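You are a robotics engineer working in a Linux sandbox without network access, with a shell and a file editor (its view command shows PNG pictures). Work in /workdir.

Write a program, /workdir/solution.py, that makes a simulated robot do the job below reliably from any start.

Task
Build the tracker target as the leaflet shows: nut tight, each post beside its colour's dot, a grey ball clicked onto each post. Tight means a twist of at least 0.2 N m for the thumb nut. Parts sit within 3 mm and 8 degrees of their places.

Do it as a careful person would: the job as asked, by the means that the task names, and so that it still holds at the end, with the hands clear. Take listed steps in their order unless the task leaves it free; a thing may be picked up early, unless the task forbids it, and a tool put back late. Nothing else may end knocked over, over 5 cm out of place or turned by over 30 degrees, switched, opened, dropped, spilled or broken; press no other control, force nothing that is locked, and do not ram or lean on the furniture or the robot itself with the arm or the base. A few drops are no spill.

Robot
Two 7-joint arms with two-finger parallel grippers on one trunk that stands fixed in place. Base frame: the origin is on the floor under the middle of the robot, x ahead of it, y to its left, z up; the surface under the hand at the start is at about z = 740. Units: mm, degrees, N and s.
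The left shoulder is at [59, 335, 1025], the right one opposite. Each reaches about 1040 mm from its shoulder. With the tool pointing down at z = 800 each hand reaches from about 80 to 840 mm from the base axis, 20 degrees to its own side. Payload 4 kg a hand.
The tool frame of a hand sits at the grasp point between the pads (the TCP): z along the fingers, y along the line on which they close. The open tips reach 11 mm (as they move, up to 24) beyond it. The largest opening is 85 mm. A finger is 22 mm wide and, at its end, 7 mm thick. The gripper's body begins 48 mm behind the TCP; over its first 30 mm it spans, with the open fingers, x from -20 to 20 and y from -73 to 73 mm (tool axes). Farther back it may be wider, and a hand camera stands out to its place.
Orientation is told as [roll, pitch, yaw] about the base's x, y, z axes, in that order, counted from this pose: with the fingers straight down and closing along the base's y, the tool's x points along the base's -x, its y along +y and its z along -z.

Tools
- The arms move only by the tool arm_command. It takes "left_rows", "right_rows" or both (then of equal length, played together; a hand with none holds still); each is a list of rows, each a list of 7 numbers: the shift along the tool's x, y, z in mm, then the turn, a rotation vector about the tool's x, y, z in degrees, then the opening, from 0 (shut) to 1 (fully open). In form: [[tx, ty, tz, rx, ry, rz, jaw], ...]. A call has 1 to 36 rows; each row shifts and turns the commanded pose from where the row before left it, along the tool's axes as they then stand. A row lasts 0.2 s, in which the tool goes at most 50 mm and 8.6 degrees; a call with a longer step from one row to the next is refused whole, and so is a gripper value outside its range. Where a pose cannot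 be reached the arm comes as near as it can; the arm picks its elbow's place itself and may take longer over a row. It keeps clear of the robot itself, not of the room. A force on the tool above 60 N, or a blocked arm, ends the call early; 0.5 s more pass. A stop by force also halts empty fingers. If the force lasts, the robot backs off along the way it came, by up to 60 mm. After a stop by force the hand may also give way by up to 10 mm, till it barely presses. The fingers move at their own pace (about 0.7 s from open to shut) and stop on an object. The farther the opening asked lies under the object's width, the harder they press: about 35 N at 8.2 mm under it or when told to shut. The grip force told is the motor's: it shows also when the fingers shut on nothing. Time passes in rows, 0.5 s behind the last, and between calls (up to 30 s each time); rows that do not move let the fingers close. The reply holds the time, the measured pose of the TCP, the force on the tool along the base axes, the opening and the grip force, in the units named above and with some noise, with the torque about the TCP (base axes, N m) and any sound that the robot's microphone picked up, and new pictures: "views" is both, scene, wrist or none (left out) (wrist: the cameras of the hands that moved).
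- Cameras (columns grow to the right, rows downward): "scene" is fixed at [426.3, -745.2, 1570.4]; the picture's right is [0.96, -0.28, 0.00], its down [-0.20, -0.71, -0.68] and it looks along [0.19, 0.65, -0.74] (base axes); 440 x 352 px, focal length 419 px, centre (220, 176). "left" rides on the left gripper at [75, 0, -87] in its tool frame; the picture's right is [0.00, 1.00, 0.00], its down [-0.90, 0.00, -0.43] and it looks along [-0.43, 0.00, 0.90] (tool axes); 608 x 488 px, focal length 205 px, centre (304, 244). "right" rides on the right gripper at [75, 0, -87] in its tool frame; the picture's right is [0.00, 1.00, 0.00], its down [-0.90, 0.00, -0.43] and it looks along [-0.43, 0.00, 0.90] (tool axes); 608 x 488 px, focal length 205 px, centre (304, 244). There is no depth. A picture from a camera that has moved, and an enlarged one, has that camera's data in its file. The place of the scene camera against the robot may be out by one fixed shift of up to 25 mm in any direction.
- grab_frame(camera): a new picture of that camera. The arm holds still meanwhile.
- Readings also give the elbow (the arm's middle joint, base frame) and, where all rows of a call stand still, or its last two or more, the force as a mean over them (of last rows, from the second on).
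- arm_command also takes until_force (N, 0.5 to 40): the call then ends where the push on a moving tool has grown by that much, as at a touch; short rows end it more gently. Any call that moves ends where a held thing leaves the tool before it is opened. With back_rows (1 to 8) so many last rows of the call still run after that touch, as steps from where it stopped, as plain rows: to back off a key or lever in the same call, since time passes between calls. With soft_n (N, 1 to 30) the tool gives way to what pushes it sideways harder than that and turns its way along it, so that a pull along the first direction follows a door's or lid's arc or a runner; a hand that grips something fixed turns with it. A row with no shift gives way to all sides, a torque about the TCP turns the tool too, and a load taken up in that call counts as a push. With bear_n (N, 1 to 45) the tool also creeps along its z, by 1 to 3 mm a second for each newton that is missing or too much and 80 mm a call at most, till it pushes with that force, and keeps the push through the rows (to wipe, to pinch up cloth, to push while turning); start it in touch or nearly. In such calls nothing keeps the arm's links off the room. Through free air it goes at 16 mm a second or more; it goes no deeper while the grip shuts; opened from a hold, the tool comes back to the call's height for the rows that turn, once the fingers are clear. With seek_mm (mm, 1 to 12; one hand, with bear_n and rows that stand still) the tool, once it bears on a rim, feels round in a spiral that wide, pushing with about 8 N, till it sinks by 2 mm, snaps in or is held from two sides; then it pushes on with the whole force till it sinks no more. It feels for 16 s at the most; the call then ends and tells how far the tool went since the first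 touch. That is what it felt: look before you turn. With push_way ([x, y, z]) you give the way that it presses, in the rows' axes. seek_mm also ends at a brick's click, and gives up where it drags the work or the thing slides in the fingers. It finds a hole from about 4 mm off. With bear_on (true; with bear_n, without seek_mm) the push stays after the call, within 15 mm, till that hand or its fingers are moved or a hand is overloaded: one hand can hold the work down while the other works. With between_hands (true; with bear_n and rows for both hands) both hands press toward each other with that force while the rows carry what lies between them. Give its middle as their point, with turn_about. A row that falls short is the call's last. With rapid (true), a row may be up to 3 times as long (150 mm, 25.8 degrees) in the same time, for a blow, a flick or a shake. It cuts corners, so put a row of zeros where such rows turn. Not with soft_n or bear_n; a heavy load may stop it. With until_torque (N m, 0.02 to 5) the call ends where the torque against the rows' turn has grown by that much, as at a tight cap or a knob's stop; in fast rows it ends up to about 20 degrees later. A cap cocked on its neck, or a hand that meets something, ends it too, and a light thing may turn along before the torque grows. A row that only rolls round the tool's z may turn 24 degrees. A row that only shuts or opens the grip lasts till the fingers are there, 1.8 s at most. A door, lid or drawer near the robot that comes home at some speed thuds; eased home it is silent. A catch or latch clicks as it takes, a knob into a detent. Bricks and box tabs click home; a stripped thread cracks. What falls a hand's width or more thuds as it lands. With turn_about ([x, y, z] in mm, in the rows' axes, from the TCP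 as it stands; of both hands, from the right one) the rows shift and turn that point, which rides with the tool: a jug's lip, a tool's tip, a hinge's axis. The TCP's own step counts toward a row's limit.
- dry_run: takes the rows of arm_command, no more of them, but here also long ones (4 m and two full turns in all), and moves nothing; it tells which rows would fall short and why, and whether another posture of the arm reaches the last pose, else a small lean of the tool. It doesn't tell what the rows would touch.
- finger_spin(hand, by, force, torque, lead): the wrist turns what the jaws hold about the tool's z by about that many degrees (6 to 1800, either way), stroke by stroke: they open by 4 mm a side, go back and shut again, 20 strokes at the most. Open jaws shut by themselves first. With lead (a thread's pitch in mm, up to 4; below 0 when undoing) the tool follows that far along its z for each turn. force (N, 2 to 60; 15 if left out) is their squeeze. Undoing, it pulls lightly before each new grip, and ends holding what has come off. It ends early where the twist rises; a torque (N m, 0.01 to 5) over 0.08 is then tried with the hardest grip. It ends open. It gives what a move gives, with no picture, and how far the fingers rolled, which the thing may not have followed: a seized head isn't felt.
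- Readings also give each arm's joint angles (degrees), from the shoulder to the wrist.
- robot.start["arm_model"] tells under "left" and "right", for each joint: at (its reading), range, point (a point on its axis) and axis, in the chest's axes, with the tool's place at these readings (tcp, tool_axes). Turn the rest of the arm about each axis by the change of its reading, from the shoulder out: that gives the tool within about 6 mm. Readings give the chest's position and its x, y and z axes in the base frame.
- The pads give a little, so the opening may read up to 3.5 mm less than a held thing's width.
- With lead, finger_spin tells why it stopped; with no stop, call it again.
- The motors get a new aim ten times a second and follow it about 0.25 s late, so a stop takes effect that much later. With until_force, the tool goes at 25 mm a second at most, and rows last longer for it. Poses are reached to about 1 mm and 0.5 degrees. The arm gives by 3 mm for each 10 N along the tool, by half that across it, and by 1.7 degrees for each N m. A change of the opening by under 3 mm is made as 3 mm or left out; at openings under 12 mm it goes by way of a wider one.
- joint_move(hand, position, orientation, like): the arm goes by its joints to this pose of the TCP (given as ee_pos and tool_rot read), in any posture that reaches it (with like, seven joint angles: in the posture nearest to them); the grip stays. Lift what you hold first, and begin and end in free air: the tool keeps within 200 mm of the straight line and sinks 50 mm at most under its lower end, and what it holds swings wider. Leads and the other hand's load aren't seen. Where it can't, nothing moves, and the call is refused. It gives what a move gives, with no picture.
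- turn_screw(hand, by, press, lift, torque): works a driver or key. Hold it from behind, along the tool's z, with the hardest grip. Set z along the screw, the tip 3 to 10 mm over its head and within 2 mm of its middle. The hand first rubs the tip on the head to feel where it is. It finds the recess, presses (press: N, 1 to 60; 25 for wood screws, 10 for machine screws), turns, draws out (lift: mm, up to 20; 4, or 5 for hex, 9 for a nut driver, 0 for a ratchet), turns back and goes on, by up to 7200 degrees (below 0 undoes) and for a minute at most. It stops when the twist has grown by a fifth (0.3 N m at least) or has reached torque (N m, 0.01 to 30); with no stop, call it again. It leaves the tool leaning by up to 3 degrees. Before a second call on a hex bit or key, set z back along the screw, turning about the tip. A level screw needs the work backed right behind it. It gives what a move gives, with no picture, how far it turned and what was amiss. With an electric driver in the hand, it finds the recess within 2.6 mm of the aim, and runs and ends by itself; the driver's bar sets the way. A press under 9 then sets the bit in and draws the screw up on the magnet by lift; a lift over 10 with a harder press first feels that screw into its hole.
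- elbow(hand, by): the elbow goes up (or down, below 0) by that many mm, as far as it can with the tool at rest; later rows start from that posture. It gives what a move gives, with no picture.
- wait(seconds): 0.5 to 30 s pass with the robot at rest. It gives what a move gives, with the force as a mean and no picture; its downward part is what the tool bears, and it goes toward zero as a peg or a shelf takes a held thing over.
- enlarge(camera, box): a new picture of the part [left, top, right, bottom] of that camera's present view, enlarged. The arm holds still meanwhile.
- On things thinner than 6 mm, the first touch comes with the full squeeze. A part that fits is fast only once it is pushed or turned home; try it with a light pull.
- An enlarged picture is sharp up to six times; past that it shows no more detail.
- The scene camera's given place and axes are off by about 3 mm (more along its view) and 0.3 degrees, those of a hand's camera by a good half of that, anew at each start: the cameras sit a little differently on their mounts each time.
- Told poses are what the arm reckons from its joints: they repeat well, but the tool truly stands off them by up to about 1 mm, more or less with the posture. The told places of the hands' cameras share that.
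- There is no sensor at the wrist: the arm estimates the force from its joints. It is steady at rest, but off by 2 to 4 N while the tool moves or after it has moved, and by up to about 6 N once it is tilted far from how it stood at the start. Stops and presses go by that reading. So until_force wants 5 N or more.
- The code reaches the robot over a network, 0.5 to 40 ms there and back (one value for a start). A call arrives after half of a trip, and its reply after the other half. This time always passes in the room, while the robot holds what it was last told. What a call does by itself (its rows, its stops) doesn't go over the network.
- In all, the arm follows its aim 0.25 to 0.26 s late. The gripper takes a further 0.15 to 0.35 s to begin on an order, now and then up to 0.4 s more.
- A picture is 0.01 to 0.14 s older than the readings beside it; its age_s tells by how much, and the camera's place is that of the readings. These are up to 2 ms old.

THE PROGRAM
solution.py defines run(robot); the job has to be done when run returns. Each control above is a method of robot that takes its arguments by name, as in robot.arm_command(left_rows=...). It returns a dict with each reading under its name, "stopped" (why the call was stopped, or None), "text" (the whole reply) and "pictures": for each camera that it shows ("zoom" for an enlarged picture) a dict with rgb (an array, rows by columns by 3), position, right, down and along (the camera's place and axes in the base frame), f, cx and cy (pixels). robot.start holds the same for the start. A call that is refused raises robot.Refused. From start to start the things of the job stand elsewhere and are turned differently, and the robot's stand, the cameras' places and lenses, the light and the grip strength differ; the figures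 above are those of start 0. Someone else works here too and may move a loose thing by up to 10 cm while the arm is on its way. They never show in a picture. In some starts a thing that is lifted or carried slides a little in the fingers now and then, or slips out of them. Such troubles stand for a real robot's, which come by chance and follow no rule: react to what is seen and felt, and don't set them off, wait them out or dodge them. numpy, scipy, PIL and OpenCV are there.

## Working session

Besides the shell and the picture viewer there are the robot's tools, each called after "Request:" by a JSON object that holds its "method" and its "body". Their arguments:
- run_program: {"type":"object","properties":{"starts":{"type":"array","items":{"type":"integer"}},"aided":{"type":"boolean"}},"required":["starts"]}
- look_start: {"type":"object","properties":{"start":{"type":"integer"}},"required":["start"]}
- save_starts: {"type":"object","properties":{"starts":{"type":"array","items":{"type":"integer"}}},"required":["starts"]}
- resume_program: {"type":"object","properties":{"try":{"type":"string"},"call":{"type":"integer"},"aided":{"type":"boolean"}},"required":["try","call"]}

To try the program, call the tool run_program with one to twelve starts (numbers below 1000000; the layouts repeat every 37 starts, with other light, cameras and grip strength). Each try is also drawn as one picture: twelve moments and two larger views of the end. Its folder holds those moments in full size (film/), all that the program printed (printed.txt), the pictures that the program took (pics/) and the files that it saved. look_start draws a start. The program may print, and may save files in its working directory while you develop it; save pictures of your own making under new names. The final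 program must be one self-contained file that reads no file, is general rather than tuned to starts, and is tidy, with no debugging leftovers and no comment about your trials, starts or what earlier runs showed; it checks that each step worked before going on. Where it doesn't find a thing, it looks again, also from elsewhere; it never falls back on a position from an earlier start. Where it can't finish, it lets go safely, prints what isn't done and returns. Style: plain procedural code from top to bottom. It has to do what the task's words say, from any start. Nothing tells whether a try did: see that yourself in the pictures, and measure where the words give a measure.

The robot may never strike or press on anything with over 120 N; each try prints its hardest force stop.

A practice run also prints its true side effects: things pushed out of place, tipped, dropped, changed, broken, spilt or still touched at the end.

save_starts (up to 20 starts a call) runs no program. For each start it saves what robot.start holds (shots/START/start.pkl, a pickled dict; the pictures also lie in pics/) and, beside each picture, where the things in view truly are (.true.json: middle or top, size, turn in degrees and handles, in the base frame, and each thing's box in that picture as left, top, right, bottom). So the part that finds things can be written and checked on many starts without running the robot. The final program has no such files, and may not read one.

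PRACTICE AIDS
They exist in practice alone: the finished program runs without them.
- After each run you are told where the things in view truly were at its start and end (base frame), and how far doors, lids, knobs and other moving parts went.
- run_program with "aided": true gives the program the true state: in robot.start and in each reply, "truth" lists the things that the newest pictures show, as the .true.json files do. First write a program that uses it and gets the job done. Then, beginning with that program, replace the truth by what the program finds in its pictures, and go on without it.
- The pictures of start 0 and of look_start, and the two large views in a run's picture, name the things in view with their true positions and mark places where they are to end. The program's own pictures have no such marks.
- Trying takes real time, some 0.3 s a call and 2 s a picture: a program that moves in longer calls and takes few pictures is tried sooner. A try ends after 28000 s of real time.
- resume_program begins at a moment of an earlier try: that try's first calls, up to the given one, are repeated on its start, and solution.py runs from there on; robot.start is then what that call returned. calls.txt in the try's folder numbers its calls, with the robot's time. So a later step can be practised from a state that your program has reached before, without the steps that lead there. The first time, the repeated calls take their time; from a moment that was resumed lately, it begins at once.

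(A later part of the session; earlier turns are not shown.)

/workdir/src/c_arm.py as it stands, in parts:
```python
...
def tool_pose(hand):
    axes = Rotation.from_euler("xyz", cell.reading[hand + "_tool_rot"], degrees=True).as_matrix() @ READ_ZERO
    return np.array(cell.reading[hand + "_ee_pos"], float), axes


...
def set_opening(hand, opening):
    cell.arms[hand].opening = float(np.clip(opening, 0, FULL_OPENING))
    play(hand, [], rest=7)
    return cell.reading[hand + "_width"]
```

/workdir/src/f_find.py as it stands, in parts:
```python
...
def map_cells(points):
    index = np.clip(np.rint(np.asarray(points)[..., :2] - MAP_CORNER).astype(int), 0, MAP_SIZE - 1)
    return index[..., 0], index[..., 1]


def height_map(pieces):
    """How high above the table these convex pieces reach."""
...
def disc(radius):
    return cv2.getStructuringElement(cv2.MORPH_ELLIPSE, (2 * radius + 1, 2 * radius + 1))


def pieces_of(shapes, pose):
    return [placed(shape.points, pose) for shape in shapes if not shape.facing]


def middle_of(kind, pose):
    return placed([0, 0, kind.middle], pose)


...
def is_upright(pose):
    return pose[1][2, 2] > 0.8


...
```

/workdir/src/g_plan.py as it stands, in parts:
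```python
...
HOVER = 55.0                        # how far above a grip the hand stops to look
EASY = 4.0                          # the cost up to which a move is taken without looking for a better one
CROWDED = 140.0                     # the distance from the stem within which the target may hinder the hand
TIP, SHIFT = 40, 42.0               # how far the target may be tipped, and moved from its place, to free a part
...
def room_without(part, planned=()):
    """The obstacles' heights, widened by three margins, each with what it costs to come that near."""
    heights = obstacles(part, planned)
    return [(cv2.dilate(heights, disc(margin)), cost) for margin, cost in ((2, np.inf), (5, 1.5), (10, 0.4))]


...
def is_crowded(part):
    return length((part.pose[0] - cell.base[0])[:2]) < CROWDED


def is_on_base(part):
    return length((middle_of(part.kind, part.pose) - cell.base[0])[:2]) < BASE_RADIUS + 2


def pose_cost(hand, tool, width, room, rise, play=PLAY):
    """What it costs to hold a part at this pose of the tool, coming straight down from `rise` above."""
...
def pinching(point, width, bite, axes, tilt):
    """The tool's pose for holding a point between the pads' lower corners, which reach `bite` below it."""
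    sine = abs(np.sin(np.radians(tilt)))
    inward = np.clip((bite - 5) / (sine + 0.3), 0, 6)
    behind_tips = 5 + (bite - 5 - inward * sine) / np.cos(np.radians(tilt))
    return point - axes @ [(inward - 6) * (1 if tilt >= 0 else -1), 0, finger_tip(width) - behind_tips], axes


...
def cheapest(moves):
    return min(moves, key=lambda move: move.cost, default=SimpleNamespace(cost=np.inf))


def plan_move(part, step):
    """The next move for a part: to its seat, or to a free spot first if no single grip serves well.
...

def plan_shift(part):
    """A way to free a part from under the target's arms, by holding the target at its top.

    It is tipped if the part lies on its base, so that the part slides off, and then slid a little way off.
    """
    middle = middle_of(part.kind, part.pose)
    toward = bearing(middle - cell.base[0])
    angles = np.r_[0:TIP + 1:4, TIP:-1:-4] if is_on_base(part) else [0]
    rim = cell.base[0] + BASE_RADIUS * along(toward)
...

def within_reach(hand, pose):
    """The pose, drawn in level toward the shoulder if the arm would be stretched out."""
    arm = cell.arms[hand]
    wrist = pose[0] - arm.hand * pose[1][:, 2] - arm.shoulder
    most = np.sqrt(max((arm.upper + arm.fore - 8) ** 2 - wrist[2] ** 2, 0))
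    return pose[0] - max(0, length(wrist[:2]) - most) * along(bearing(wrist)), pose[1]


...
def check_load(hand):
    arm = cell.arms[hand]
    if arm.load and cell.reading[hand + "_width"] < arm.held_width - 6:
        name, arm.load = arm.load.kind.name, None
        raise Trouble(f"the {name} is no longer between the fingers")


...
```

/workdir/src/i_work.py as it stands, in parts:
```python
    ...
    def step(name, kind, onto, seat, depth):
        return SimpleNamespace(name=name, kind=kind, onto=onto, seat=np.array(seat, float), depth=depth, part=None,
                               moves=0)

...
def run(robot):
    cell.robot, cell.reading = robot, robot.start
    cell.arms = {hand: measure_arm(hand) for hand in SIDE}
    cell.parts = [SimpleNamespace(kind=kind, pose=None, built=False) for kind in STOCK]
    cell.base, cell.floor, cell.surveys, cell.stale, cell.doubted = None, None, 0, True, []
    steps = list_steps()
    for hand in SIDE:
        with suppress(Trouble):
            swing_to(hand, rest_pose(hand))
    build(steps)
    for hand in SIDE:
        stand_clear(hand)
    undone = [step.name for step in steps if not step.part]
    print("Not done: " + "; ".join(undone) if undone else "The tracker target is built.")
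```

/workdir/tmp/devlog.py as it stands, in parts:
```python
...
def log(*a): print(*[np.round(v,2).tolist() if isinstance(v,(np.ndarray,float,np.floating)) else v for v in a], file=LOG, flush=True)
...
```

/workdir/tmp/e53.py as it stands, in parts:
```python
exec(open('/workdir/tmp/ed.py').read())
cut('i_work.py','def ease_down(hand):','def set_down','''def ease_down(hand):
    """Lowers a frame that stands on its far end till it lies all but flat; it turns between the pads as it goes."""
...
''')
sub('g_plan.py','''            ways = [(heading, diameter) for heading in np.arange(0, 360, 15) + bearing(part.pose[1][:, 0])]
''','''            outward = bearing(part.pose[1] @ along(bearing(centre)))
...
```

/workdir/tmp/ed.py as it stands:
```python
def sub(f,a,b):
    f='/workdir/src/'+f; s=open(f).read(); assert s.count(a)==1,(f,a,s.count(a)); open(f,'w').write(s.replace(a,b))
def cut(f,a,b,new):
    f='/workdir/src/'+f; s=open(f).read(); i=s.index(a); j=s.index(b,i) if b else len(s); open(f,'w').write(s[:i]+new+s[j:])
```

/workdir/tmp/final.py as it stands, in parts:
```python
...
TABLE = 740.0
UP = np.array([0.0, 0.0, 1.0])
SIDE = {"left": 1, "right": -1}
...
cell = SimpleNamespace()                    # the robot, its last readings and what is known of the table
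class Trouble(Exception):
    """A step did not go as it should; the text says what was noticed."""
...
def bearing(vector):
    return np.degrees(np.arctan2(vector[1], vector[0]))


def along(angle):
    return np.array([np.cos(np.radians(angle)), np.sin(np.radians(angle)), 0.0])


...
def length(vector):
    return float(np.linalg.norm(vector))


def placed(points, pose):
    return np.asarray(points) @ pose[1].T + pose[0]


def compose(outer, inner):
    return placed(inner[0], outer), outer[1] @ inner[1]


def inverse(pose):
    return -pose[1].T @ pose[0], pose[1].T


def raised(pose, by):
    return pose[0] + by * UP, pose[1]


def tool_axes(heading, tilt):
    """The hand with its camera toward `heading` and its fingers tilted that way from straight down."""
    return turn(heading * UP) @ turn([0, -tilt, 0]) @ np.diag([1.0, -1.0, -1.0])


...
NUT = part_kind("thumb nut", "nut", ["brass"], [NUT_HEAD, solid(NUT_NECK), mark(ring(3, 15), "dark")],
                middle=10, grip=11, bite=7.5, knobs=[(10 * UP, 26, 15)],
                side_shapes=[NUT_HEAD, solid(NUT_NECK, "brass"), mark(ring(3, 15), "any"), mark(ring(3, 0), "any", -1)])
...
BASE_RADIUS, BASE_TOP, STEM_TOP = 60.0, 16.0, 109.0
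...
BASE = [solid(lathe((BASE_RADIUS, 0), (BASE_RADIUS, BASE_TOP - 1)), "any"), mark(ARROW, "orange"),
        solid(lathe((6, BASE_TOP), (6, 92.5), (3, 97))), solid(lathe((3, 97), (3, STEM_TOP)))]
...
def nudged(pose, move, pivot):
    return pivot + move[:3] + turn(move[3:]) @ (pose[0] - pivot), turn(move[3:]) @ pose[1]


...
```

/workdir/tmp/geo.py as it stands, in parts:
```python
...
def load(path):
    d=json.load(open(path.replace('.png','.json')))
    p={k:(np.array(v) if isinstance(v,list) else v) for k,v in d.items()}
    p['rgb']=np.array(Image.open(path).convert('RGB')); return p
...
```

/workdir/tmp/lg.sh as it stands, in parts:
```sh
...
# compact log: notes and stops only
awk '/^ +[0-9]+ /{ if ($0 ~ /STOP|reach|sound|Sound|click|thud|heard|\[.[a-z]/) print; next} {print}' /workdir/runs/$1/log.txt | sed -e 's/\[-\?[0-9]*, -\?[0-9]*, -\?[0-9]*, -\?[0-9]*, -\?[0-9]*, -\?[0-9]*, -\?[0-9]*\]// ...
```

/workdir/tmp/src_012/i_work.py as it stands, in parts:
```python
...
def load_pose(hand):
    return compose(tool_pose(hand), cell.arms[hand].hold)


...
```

```bash
cd /workdir; grep -A16 'FORCE star' runs/054_start102/log.txt | sed -E 's/\[-?[0-9]+(, -?[0-9]+){6}\]//; s/..stops so far[^]]*//' | cut -c1-170;  grep -A3 "'until_force': 5" runs/054_start102/log.txt | sed -E 's/\[-?[0-9]+(, -?[0-9]+){6}\]//; s/..stops so far[^]]*//' | cut -c1-150 | head -10; grep FORCE runs/054_start105/log.txt; grep survey runs/054_start102/log.txt | tail -1 | cut -c1-200
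```

```text
FORCE star 180 5.71
  169 arm_c r 382.3 [570.0, -481.5, 1028.6] 0.0 34.9 F [-0.8, 2.2, 1.3] w 85.2 0.1   
  170 joint r 391.2 [569.9, -480.0, 1030.4] 0.1 35.2 F [-0.4, -0.6, 1.3] w 85.2 0.0   
  171 arm_c r 397.4 [671.8, -208.6, 919.3] 10.5 43.0 F [-1.2, 0.9, 1.1] w 23.6 0.0   
  172 arm_c r 402.9 [617.4, 61.1, 817.8] 20.0 49.8 F [-0.5, 0.7, -0.9] w 23.6 0.0   
close 174 star [707.6, 93.08, 740.0] [-1.12, -0.96, 0.0] True [0.92]
  175 arm_c r 404.4 [616.9, 60.0, 792.7] 20.1 49.8 F [-0.8, 2.1, 1.4] w 23.6 0.0   
  176 arm_c r 405.5 [615.8, 59.8, 792.8] 20.1 49.8 F [-0.9, 2.3, 1.1] w 23.6 0.0   
  177 arm_c r 406.6 [615.7, 59.8, 792.7] 20.1 50.3 F [-0.3, 0.9, 0.6] w 23.6 0.0   
  178 arm_c r 407.7 [617.3, 59.3, 793.2] 20.1 49.8 F [-0.9, 3.5, 0.4] w 23.6 0.0   
  179 arm_c r 408.9 [615.8, 60.2, 792.5] 20.0 50.3 F [0.8, 1.7, 0.5] w 23.6 0.0   
  180 arm_c r 410.0 [616.9, 59.4, 793.0] 20.0 49.8 F [-0.5, 2.1, 0.8] w 23.6 0.2   
  181 arm_c r 411.1 [615.7, 60.2, 792.9] 20.1 49.8 F [-0.1, 2.3, -0.5] w 23.6 0.0   
  182 arm_c r 412.2 [616.9, 59.7, 792.8] 20.0 50.3 F [-0.2, 2.5, 0.2] w 23.6 0.0   
  183 arm_c r 413.3 [615.6, 60.2, 793.1] 20.1 49.8 F [0.3, 2.3, 1.0] w 23.6 0.0   
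  184 arm_c r 415.6 [616.1, 59.8, 763.5] 20.0 49.8 F [-0.8, 2.1, 2.3] w 23.6 0.0  {'until_force': 8} 
  185 arm_c r 418.0 [616.1, 59.8, 763.6] 20.0 49.8 F [-0.5, 2.3, 2.3] w 17.6 30.2   
  68 arm_c l 119.3 [396.4, 274.0, 848.2] -93.3 -69.4 F [0.6, 3.8, 3.1] w 18.0 29.8  {'until_force': 5} ["STOP:stopped in row 9 (left hand): the force 
  69 arm_c l 124.4 [394.9, 238.6, 773.4] -93.1 -0.3 F [-0.4, 2.9, 4.0] w 18.0 30.0  {'until_force': 15} 
  70 arm_c l 126.8 [394.8, 238.6, 773.5] -93.1 0.2 F [-0.7, 2.2, 2.3] w 23.6 0.0   
  71 arm_c l 127.9 [394.4, 237.9, 793.5] -93.1 0.2 F [-2.0, 2.3, 2.4] w 23.6 0.0   
--
  125 arm_c r 263.0 [409.6, -257.5, 852.7] 66.3 -59.0 F [0.6, -1.5, -2.5] w 17.6 30.0  {'until_force': 5} ["STOP:stopped in row 9 (right hand): the fo
  126 arm_c r 268.2 [424.6, -224.0, 773.3] 66.3 0.1 F [-0.4, -0.9, -0.4] w 18.0 30.5  {'until_force': 15} 
  127 arm_c r 270.5 [424.6, -223.9, 773.3] 66.3 0.1 F [-0.3, -0.8, -0.6] w 23.6 0.1   
  128 arm_c r 271.7 [424.5, -224.2, 793.7] 66.4 0.1 F [-0.1, -0.4, -1.1] w 23.6 0.0   
--
FORCE bar 180 inf
FORCE star 180 inf
FORCE bar 180 inf
survey [('short spacer', [523.0, 39.0, 740.0], np.True_), ('star', [477.0, -27.0, 747.0], np.True_), ('long spacer', [453.0, -204.0, 740.0], np.True_), ('bar', [401.0, 294.0, 740.0], np.True_), ('thum
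```

View /workdir/runs/054_start102/film.png

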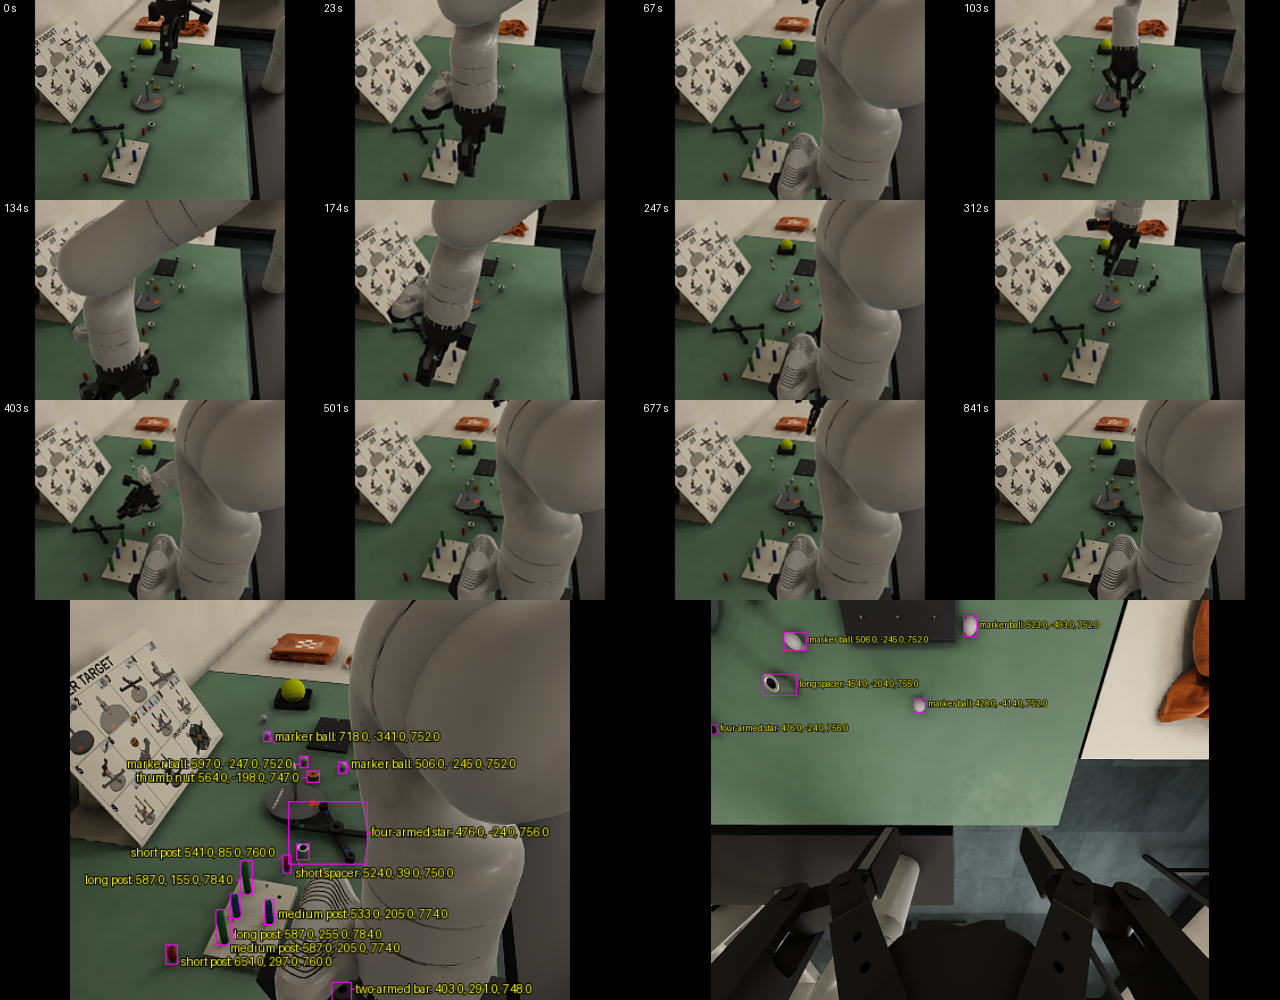

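```bash
cd /workdir; cat > tmp/e54.py <<'E'
exec(open('/workdir/tmp/ed.py').read())
cut('g_plan.py','def plan_shift(part):','def within_reach','''def tipped(toward, angle):
    """The base's pose when it is tipped over its rim."""
    return nudged(cell.base, np.r_[0, 0, 0, angle * along(toward + 90)], cell.base[0] + BASE_RADIUS * along(toward))


def plan_shift(part):
    """A way to free a part from under the target's arms, by holding the target at its top.

    It is tipped if the part lies on it, so that the part slides off, and then slid a little way off.
    """
    middle = middle_of(part.kind, part.pose)
    loose = [piece for other in cell.parts if other.pose and other is not part and not is_on_base(other)
             and not other.built for piece in pieces_of(other.kind.shapes, other.pose)]
    around = cv2.dilate(np.maximum(cell.scenery, height_map(loose)), disc(4))
    target = pieces_of(BASE, cell.base) + [piece for other in cell.parts if other.built
                                           for piece in pieces_of(other.kind.shapes, other.pose)]

    def is_free(pose, pieces):
        moved = placed(np.vstack(pieces), compose(pose, inverse(cell.base)))
        return (moved[:, 2] > TABLE - 0.5 + around[map_cells(moved)]).all()

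    ways = bearing(middle - cell.base[0]) + np.array([0, 30, -30, 60, -60, 90, -90]) if is_on_base(part) else []
    toward = next((way for way in ways if is_free(tipped(way, TIP), target[1:])), None)
    tipping = [cell.base] if toward is None else [tipped(toward, angle) for angle in np.r_[0:TIP:4, TIP:-1:-4]]
    places = [place for angle in range(0, 360, 15) for place in [cell.home + SHIFT * along(angle)] if all(
        is_free((cell.base[0] + share * (place - cell.base[0]), cell.base[1]), target) for share in (0.3, 0.65, 1))]
    goal = max(places + [cell.base[0]], key=lambda place: length((place - middle)[:2])), cell.base[1]
    has_nut = any(other.kind is NUT and other.built for other in cell.parts)
    point, width = (STEM_TOP - 1.5, NUT.width) if has_nut else (STEM_TOP - 4, 6)
    room, best = room_without(None), cheapest([])
    for hand, heading, tilt in product(SIDE if is_crowded(part) else [], range(-180, 180, 15), range(-10, 31, 10)):
        tool = pinching(placed(point * UP, cell.base), width, 5.5, tool_axes(heading, tilt), tilt)
        grip = compose(inverse(cell.base), tool)
        cost = pose_cost(hand, tool, width, room, HOVER) + max(
            pose_cost(hand, compose(pose, grip), width, [(around, np.inf)], 0) for pose in [*tipping[::5], goal])
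        if cost < best.cost:
            best = SimpleNamespace(cost=cost, hand=hand, grip=grip, goal=goal, aim="shift", width=width,
                                   tipping=tipping)
    return best


def choose_move(step):
    """Plans for the loose parts of the step's kind, first for those that the growing target will crowd.

    One that was lost over the target and shows nowhere may be caught on it; now and then that is tipped to free it.
    """
    found = [part for part in cell.parts if part.kind is step.kind and not part.built and part.pose]
    for plan in (lambda part: plan_move(part, step), plan_rescue, plan_shift):
        moves = []
        for part in sorted(found, key=lambda part: (not is_crowded(part), not is_upright(part.pose))):
            moves.append(plan(part))
            if moves[-1].cost < (np.inf if is_crowded(part) else EASY):
                break
        if cheapest(moves).cost < np.inf:
            return cheapest(moves)
    lost_at = cell.lost.get(step.kind.name)
    if step.moves % 5 == 3 and lost_at is not None and length((lost_at - cell.base[0])[:2]) < CROWDED:
        place = cell.base[0] + BASE_RADIUS / 2 * along(bearing(lost_at - cell.base[0]) + 120 * (step.moves // 5))
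        if (move := plan_shift(SimpleNamespace(kind=step.kind, pose=(place, np.eye(3))))).cost < np.inf:
            return move
    raise Trouble(f"neither hand can get at the {step.kind.name}" if found else f"no {step.kind.name} is to be seen")


''')
sub('g_plan.py','''        name, arm.load = arm.load.kind.name, None
''','''        name, arm.load = arm.load.kind.name, None
        cell.lost[name] = tool_pose(hand)[0]
''')
sub('i_work.py','''    cell.base, cell.floor, cell.surveys, cell.stale, cell.doubted = None, None, 0, True, []
''','''    cell.base, cell.floor, cell.surveys, cell.stale, cell.doubted, cell.lost = None, None, 0, True, [], {}
''')
E
python tmp/e54.py; cat > tmp/slip2.py <<'E'

# dev: drop frames near the stem
SALT = 3
SLIP = [None]; DROPPED = {}; RNG = []
_hover, _play = hover_near, play
def hover_near(hand, step, seat):
    if not RNG: RNG.append(np.random.default_rng(int(abs(cell.robot.start['left_ee_pos'][0]) * 10) + SALT))
    DROPPED[id(step)] = DROPPED.get(id(step), 0) + 1
    if DROPPED[id(step)] <= {'bar': 3, 'star': 1}.get(step.kind.name, 0): SLIP[0] = RNG[0].uniform(15, 130)
    _hover(hand, step, seat)
def play(hand, poses, *a, **k):
    if SLIP[0] is None or len(poses) < 3: return _play(hand, poses, *a, **k)
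    arm = cell.arms[hand]; d, SLIP[0] = SLIP[0], None
    cum = np.cumsum([length(q[0] - p[0]) for p, q in zip([arm.aim] + poses, poses)])
    n = int(np.searchsorted(cum, max(cum[-1] - d - 40, 0)))
    if n: _play(hand, poses[:n], rest=0)
    log('SLIP', arm.load.kind.name, load_pose(hand)[0], 'base', cell.base[0], round(d), round(cum[-1]))
    arm.opening = arm.load.kind.width + 8
    _play(hand, poses[n:n + 3], rest=3)
    _play(hand, [raised(arm.aim, 30)], rest=1)
    set_opening(hand, 0)
    return dict(stopped=None)
MOST_MOVES = 14
_list_steps = list_steps
def list_steps(): return _list_steps()[:4]
E
tmp/mk.sh tmp/slip2.py; timeout 300 python tmp/t_hem2.py 2>&1 | tail -5 | cut -c1-200
```

```text
1822 solution.py
```

Request:
{"method": "run_program", "body": {"starts": [106,107,108,109]}}

```text
start 106: the simulator could not run this start; take another

start 107: the program ran to its end; ended at 1248 s after 533 calls; force stops 0; side effects: none; picture: runs/055_start107/film.png
truly, at the start (base frame, mm): short spacer middle [820.0, 98.0, 750.0], turned -128.0 degrees; four-armed star middle [837.0, 414.0, 748.0], turned 77.0 degrees; long spacer middle [574.0, 18.0, 755.0], turned 79.0 degrees; two-armed bar middle [543.0, -80.0, 748.0], turned 33.0 degrees; long post middle [687.0, 405.0, 784.0], turned -90.0 degrees; medium post middle [633.0, 355.0, 774.0], turned -90.0 degrees; short post middle [476.0, 165.0, 760.0], turned -68.0 degrees; medium post middle [687.0, 355.0, 774.0], turned -90.0 degrees; long post middle [687.0, 305.0, 784.0], turned -90.0 degrees; short post middle [450.0, 327.0, 760.0], turned -9.0 degrees; thumb nut middle [736.0, -101.0, 747.0], turned 80.0 degrees; marker ball middle [617.0, -174.0, 760.0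], turned 54.0 degrees; marker ball middle [559.0, -212.0, 752.0], turned -136.0 degrees; marker ball middle [559.0, -259.0, 752.0], turned -110.0 degrees; marker ball middle [668.0, -204.0, 760.0], turned 76.0 degrees; marker ball middle [687.0, -245.0, 760.0], turned -90.0 degrees
truly, at the end (base frame, mm): short spacer middle [674.0, 56.0, 766.0], turned -112.0 degrees; four-armed star middle [677.0, 58.0, 784.0], turned -90.0 degrees; long spacer middle [675.0, 56.0, 807.0], turned 64.0 degrees; two-armed bar middle [677.0, 57.0, 830.0], turned -90.0 degrees; long post middle [687.0, 405.0, 784.0], turned -90.0 degrees; medium post middle [633.0, 355.0, 774.0], turned -90.0 degrees; short post middle [476.0, 165.0, 760.0], turned -68.0 degrees; medium post middle [687.0, 355.0, 774.0], turned -90.0 degrees; long post middle [687.0, 305.0, 784.0], turned -90.0 degrees; short post middle [450.0, 327.0, 760.0], turned -9.0 degrees; thumb nut middle [736.0, -101.0, 747.0], turned 80.0 degrees; marker ball middle [617.0, -174.0, 760.0], turned 54.0 degrees; marker ball middle [559.0, -212.0, 752.0], turned -136.0 degrees; marker ball middle [559.0, -259.0, 752.0], turned -110.0 degrees; marker ball middle [668.0, -204.0, 760.0], turned 76.0 degrees; marker ball middle [687.0, -245.0, 760.0], turned -90.0 degrees
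star on the stem: the star is no longer between the fingers
star on the stem: the star is no longer between the fingers
bar on the stem: the bar is no longer between the fingers
bar on the stem: the bar is no longer between the fingers
bar on the stem: the bar is no longer between the fingers
The tracker target is built.

start 108: the program crashed; ended at 1257 s after 539 calls; force stops 0; side effects: none; picture: runs/055_start108/film.png
truly, at the start (base frame, mm): short spacer middle [528.0, 336.0, 750.0], turned -111.0 degrees; four-armed star middle [698.0, 171.0, 748.0], turned -101.0 degrees; long spacer middle [592.0, 35.0, 755.0], turned -51.0 degrees; two-armed bar middle [666.0, -290.0, 748.0], turned 63.0 degrees; long post middle [587.0, 205.0, 784.0], turned -90.0 degrees; medium post middle [533.0, 155.0, 774.0], turned -90.0 degrees; short post middle [460.0, 63.0, 760.0], turned -141.0 degrees; medium post middle [587.0, 155.0, 774.0], turned -90.0 degrees; long post middle [587.0, 105.0, 784.0], turned -90.0 degrees; short post middle [434.0, 194.0, 760.0], turned 129.0 degrees; thumb nut middle [489.0, -275.0, 747.0], turned 72.0 degrees; marker ball middle [446.0, -428.0, 752.0], turned 16.0 degrees; marker ball middle [533.0, -445.0, 760.0], turned -90.0 degrees; marker ball middle [455.0, -493.0, 748.0], turned 71.0 degrees; marker ball middle [563.0, -409.0, 760.0], turned 4.0 degrees; marker ball middle [716.0, -361.0, 752.0], turned 68.0 degrees
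truly, at the end (base frame, mm): short spacer middle [587.0, -183.0, 766.0], turned 162.0 degrees; four-armed star middle [589.0, -180.0, 784.0], turned -102.0 degrees; long spacer middle [587.0, -181.0, 807.0], turned -88.0 degrees; two-armed bar middle [635.0, -117.0, 748.0], turned -141.0 degrees; long post middle [587.0, 205.0, 784.0], turned -90.0 degrees; medium post middle [533.0, 155.0, 774.0], turned -90.0 degrees; short post middle [460.0, 63.0, 760.0], turned -141.0 degrees; medium post middle [587.0, 155.0, 774.0], turned -90.0 degrees; long post middle [587.0, 105.0, 784.0], turned -90.0 degrees; short post middle [434.0, 194.0, 760.0], turned 129.0 degrees; thumb nut middle [489.0, -275.0, 747.0], turned 72.0 degrees; marker ball middle [446.0, -428.0, 752.0], turned 16.0 degrees; marker ball middle [533.0, -445.0, 760.0], turned -90.0 degrees; marker ball middle [455.0, -493.0, 748.0], turned 71.0 degrees; marker ball middle [563.0, -409.0, 760.0], turned 4.0 degrees; marker ball middle [716.0, -361.0, 752.0], turned 68.0 degrees
star on the stem: the star is no longer between the fingers
bar on the stem: the bar is no longer between the fingers
bar on the stem: no bar is to be seen
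bar on the stem: no bar is to be seen
Traceback (most recent call last):
  File "solution.py", line 1759, in run
    build(steps)
    ~~~~~^^^^^^^
  File "solution.py", line 1726, in build
    work_at(to_do)
    ~~~~~~~^^^^^^^
  File "solution.py", line 1689, in work_at
    move = plan_clearing(steps) or choose_move(steps[0])
           ~~~~~~~~~~~~~^^^^^^^
  File "solution.py", line 1026, in plan_clearing
    its_turn = max(number for number, step in enumerate(steps) if step.kind is part.kind)
ValueError: max() iterable argument is empty

start 109: the program ran to its end; ended at 1143 s after 490 calls; force stops 0; side effects: none; picture: runs/055_start109/film.png
truly, at the start (base frame, mm): short spacer middle [777.0, 314.0, 750.0], turned -154.0 degrees; four-armed star middle [761.0, 186.0, 748.0], turned 90.0 degrees; long spacer middle [714.0, 35.0, 755.0], turned -96.0 degrees; two-armed bar middle [767.0, -115.0, 748.0], turned 65.0 degrees; long post middle [637.0, 355.0, 784.0], turned -90.0 degrees; medium post middle [583.0, 305.0, 774.0], turned -90.0 degrees; short post middle [510.0, 196.0, 760.0], turned -57.0 degrees; medium post middle [637.0, 305.0, 774.0], turned -90.0 degrees; long post middle [637.0, 255.0, 784.0], turned -90.0 degrees; short post middle [746.0, 403.0, 760.0], turned -1.0 degrees; thumb nut middle [552.0, -126.0, 747.0], turned 121.0 degrees; marker ball middle [473.0, -118.0, 752.0], turned -155.0 degrees; marker ball middle [504.0, -167.0, 752.0], turned 155.0 degrees; marker ball middle [488.0, -230.0, 752.0], turned -118.0 degrees; marker ball middle [604.0, -293.0, 760.0], turned 125.0 degrees; marker ball middle [655.0, -296.0, 760.0], turned -39.0 degrees
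truly, at the end (base frame, mm): short spacer middle [625.0, 5.0, 766.0], turned 178.0 degrees; four-armed star middle [627.0, 7.0, 784.0], turned -94.0 degrees; long spacer middle [625.0, 6.0, 807.0], turned -119.0 degrees; two-armed bar middle [628.0, 5.0, 830.0], turned -94.0 degrees; long post middle [637.0, 355.0, 784.0], turned -90.0 degrees; medium post middle [583.0, 305.0, 774.0], turned -90.0 degrees; short post middle [510.0, 196.0, 760.0], turned -57.0 degrees; medium post middle [637.0, 305.0, 774.0], turned -90.0 degrees; long post middle [637.0, 255.0, 784.0], turned -90.0 degrees; short post middle [746.0, 403.0, 760.0], turned -1.0 degrees; thumb nut middle [552.0, -126.0, 747.0], turned 121.0 degrees; marker ball middle [473.0, -118.0, 752.0], turned -155.0 degrees; marker ball middle [504.0, -167.0, 752.0], turned 155.0 degrees; marker ball middle [488.0, -230.0, 752.0], turned -118.0 degrees; marker ball middle [604.0, -293.0, 760.0], turned 125.0 degrees; marker ball middle [655.0, -296.0, 760.0], turned -39.0 degrees
star on the stem: the star is no longer between the fingers
bar on the stem: the bar is no longer between the fingers
bar on the stem: the bar is no longer between the fingers
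bar on the stem: the bar is no longer between the fingers
The tracker target is built.
```

```bash
cd /workdir; for r in 108 109; do grep -E '^(SLIP|PLAN|TROUBLE|outline|target|shift|close)' runs/055_start$r/log.txt | sed 's/np.float64//g' | cut -c1-150 | tail -n +8; echo; done; grep ^survey runs/055_start108/log.txt | sed 's/np.True_/T/g' | cut -c1-70
```

```text
close 121 star [615.05, -63.65, 751.46] [-0.37, -0.32, 1.24] True [0.79]
PLAN long spacer on the stem seat right 0.03 30.0 5.0 long spacer [591.56, 35.55, 740.0] [574.77, -145.56, 792.0] -0.22 5.0
close 144 long spacer [592.55, 34.96, 740.0] [0.99, -0.58, 0.0] True [0.96, 0.96]
PLAN bar on the stem seat right 0.88 85.14 0.0 bar [668.93, -291.57, 740.0] [574.77, -145.56, 822.0] -67.72 0.0
close 170 bar [670.28, -292.21, 740.0] [1.35, -0.64, 0.0] True [0.94]
SLIP bar [611.7, -187.0, 839.31] base [574.77, -145.56, 740.0] 51 229
TROUBLE the bar is no longer between the fingers
target [0.0, 0.0, 0.0] [0.0, 0.0, -0.93]
outline bar 97 [((0.51), (-1.0), [632.0, -191.0, 756.0]), ((0.51), (-1.0), [632.0, -191.0, 756.0]), ((0.51), (-1.0), [632.0, -191.0, 756.0]), ((0.51),
PLAN bar on the stem shift right 0.46 0.0 0.0 [545.07, -115.86, 740.0] 1
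shift [-0.2, 0.06, -0.37] [-0.9, 3.3, -15.9] 5.6
shift [0.9, -0.64, -0.37] [2.0, 2.8, -16.9] 5.6
shift [0.6, 0.06, 0.53] [1.1, 0.8, -17.0] 5.6
target [-29.7, 29.7, 0.0] [0.0, 0.0, 0.0]
target [-0.0, 0.0, 0.0] [0.0, 0.0, 0.02]
outline bar 65 [((0.54), (-1.0), [607.0, -173.0, 756.0]), ((0.54), (-1.0), [607.0, -173.0, 756.0]), ((0.52), (-1.0), [613.0, -174.0, 756.0]), ((0.52),
PLAN bar on the stem shift right 0.53 0.0 10.0 [604.46, -175.26, 740.0] 21
shift [0.35, -0.14, -0.32] [0.7, 2.0, -15.7] 5.6
shift [-0.34, 1.56, -2.32] [1.2, 1.6, -16.1] 5.6
shift [0.66, 1.66, 0.98] [3.2, 0.8, -11.0] 5.6
target [59.4, -59.4, 0.0] [0.0, 0.0, 0.0]
target [1.25, 1.4, 0.0] [0.0, 0.0, -5.17]
target [0.0, 0.0, 0.0] [0.0, 0.0, 0.05]
outline bar 81 [((0.47), (-1.0), [663.0, -221.0, 756.0]), ((0.42), (1.0), [663.0, -219.0, 740.0]), ((0.58), (-0.99), [663.0, -221.0, 763.0]), ((0.38),
PLAN bar on the stem shift left 0.4 -45.0 30.0 [545.07, -115.86, 740.0] 1
shift [-1.07, 0.72, -13.29] [0.3, 0.8, -13.7] 5.6
shift [-0.42, -0.58, 0.41] [1.1, 1.4, -17.1] 5.6
shift [-1.02, -0.38, 0.61] [0.0, 1.4, -15.6] 5.6
target [-60.64, 58.0, -0.0] [0.0, 0.0, 0.0]
target [0.0, -0.0, 0.0] [0.0, 0.0, 1.75]
outline bar 113 [((0.49), (-1.0), [605.0, -179.0, 756.0]), ((0.49), (-1.0), [605.0, -179.0, 756.0]), ((0.48), (-1.0), [605.0, -179.0, 756.0]), ((0.48)
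TROUBLE no bar is to be seen
target [0.0, -0.0, 0.0] [0.0, 0.0, -0.01]
outline bar 73 [((0.52), (-1.0), [605.0, -184.0, 756.0]), ((0.49), (-1.0), [600.0, -182.0, 756.0]), ((0.48), (-1.0), [600.0, -183.0, 756.0]), ((0.47),
TROUBLE no bar is to be seen
target [0.0, 0.0, 0.0] [0.0, 0.0, 0.02]
outline bar 81 [((0.49), (-1.0), [600.0, -172.0, 756.0]), ((0.49), (-1.0), [606.0, -173.0, 756.0]), ((0.41), (-1.0), [605.0, -188.0, 756.0]), ((0.35),
PLAN bar on the stem shift left 0.7 -30.0 10.0 [585.64, -186.13, 740.0] 21
shift [-0.24, 0.55, -0.82] [0.7, 0.8, -15.8] 5.6
shift [-0.8, 4.62, -14.12] [0.0, 1.6, -11.4] 5.6
shift [0.6, 3.62, -0.12] [-1.7, 3.2, -10.0] 5.6
target [40.57, -70.27, 0.0] [0.0, 0.0, 0.0]
target [0.55, 3.44, 0.0] [0.0, 0.0, -8.59]
target [0.0, 0.0, 0.0] [0.0, 0.0, 1.1]

close 127 star [763.51, 186.54, 740.0] [1.2, 0.65, 0.0] True [0.88]
PLAN long spacer on the stem seat left 0.05 -15.0 10.0 long spacer [711.96, 34.8, 740.0] [623.9, 4.79, 792.0] -45.22 10.0
close 146 long spacer [713.42, 34.44, 740.0] [1.46, -0.36, 0.0] True [0.96, 0.96]
PLAN bar on the stem seat right 2.86 132.09 -10.0 bar [768.3, -116.45, 740.0] [623.9, 4.79, 822.0] -22.72 -10.0
close 168 bar [770.41, -115.13, 740.0] [2.11, 1.32, 0.0] True [0.92]
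PLAN bar on the stem seat right 3.01 87.11 15.0 bar [770.41, -115.13, 740.0] [623.9, 4.79, 822.0] -67.72 15.0
close 171 bar [770.59, -115.61, 740.0] [0.18, -0.47, 0.0] True [0.92]
SLIP bar [698.18, -2.26, 864.51] base [623.9, 4.79, 740.0] 39 462
TROUBLE the bar is no longer between the fingers
target [0.0, 0.0, 0.0] [0.0, 0.0, -1.57]
PLAN bar on the stem seat left 0.69 -32.41 7.57 bar [675.95, -0.34, 766.28] [623.9, 4.79, 822.0] -69.29 20.0
close 231 bar [676.29, -0.17, 764.73] [0.34, 0.17, -1.54] True [0.82]
SLIP bar [677.53, 52.17, 841.85] base [623.9, 4.79, 740.0] 30 277
TROUBLE the bar is no longer between the fingers
target [0.0, 0.0, 0.0] [0.0, 0.0, 1.93]
PLAN bar on the stem seat right 0.25 22.85 8.04 bar [688.87, 20.57, 765.55] [623.9, 4.79, 822.0] 22.64 20.0
close 285 bar [689.79, 21.26, 763.48] [0.92, 0.69, -2.07] True [0.79]
SLIP bar [733.14, -86.64, 845.92] base [623.9, 4.79, 740.0] 116 303
TROUBLE the bar is no longer between the fingers
target [0.0, -0.0, 0.0] [0.0, 0.0, -4.19]
outline bar 103 [((0.83), (-0.02), [691.0, -33.0, 759.0]), ((0.65), (-0.0), [691.0, -31.0, 755.0]), ((0.58), (-0.0), [692.0, -35.0, 755.0]), ((0.53), 
PLAN bar on the stem rescue left 13.47 -49.03 10.0 bar [690.7, -32.85, 759.21] [433.91, 5.64, 759.87] -40.3 10.0
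close 342 bar [691.53, -32.46, 757.76] [0.83, 0.4, -1.45] False [0.51]
target [0.0, -0.0, 0.0] [0.0, 0.0, 0.01]
outline bar 49 [((0.81), (0.0), [433.0, 6.0, 755.0]), ((0.9), (-0.03), [434.0, 6.0, 756.0]), ((0.73), (-0.0), [433.0, 6.0, 755.0]), ((0.67), (-0.0), [
PLAN bar on the stem rescue right 7.62 -39.21 50.0 bar [433.39, 6.37, 754.89] [436.82, -356.62, 797.54] -32.23 -44.1
close 404 bar [434.31, 7.39, 754.89] [0.92, 1.03, 0.0] False [0.63]
target [0.0, -0.0, 0.0] [0.0, 0.0, -0.0]
PLAN bar on the stem seat right 0.36 39.5 0.0 bar [414.01, -378.81, 740.0] [623.9, 4.79, 822.0] -26.55 0.0
close 469 bar [414.93, -378.95, 740.0] [0.92, -0.14, 0.0] True [0.88]

survey [('short spacer', [527.0, 336.0, 740.0], T), ('star', [695.0, 1
survey [('star', [615.0, -63.0, 750.0], T), ('long spacer', [592.0, 36
survey [('bar', [632.0, -190.0, 760.0], np.False_), ('thumb nut', [488
survey [('bar', None, None), ('thumb nut', [488.0, -275.0, 740.0], T),
survey [('bar', [663.0, -221.0, 763.0], np.False_), ('thumb nut', [489
survey [('bar', None, None), ('thumb nut', [489.0, -275.0, 740.0], T),
survey [('bar', None, None), ('thumb nut', [489.0, -275.0, 740.0], T),
survey [('bar', None, None), ('thumb nut', [489.0, -275.0, 740.0], T),
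survey [('bar', [632.0, -115.0, 739.0], T), ('thumb nut', [489.0, -275
```

```bash
cd /workdir; cat tmp/final.sh; cat tmp/mk.sh; wc -l src/*; tmp/final.sh; awk 'length>120' tmp/final.py | head; grep -n "0.55" src/*.py
```

```text
#!/bin/bash
# builds the final file: src without the log lines
cd /workdir; cat src/[a-y]_*.py | grep -v -E '^\s*(log|DBG)\(' > tmp/final.py; python -m py_compile tmp/final.py && wc -l tmp/final.py
#!/bin/bash
# usage: mk.sh runfile  -> dev build with logging
cd /workdir; cat src/[a-y]_*.py tmp/devlog.py "$@" > solution.py; python -m py_compile solution.py && wc -l solution.py
  101 src/a_head.py
  119 src/b_parts.py
  115 src/c_arm.py
  106 src/d_cam.py
  106 src/e_fit.py
  289 src/f_find.py
  384 src/g_plan.py
  201 src/h_look.py
  342 src/i_work.py
 1763 total
1743 tmp/final.py
src/d_cam.py:29:        "red": lambda: (r - 1.5 * g + 0.5 * b) / total / 0.55,
src/d_cam.py:33:        "orange": lambda: warmth / 0.55,
src/f_find.py:269:    return [seen for seen in sightings if seen.share > 0.55]
```

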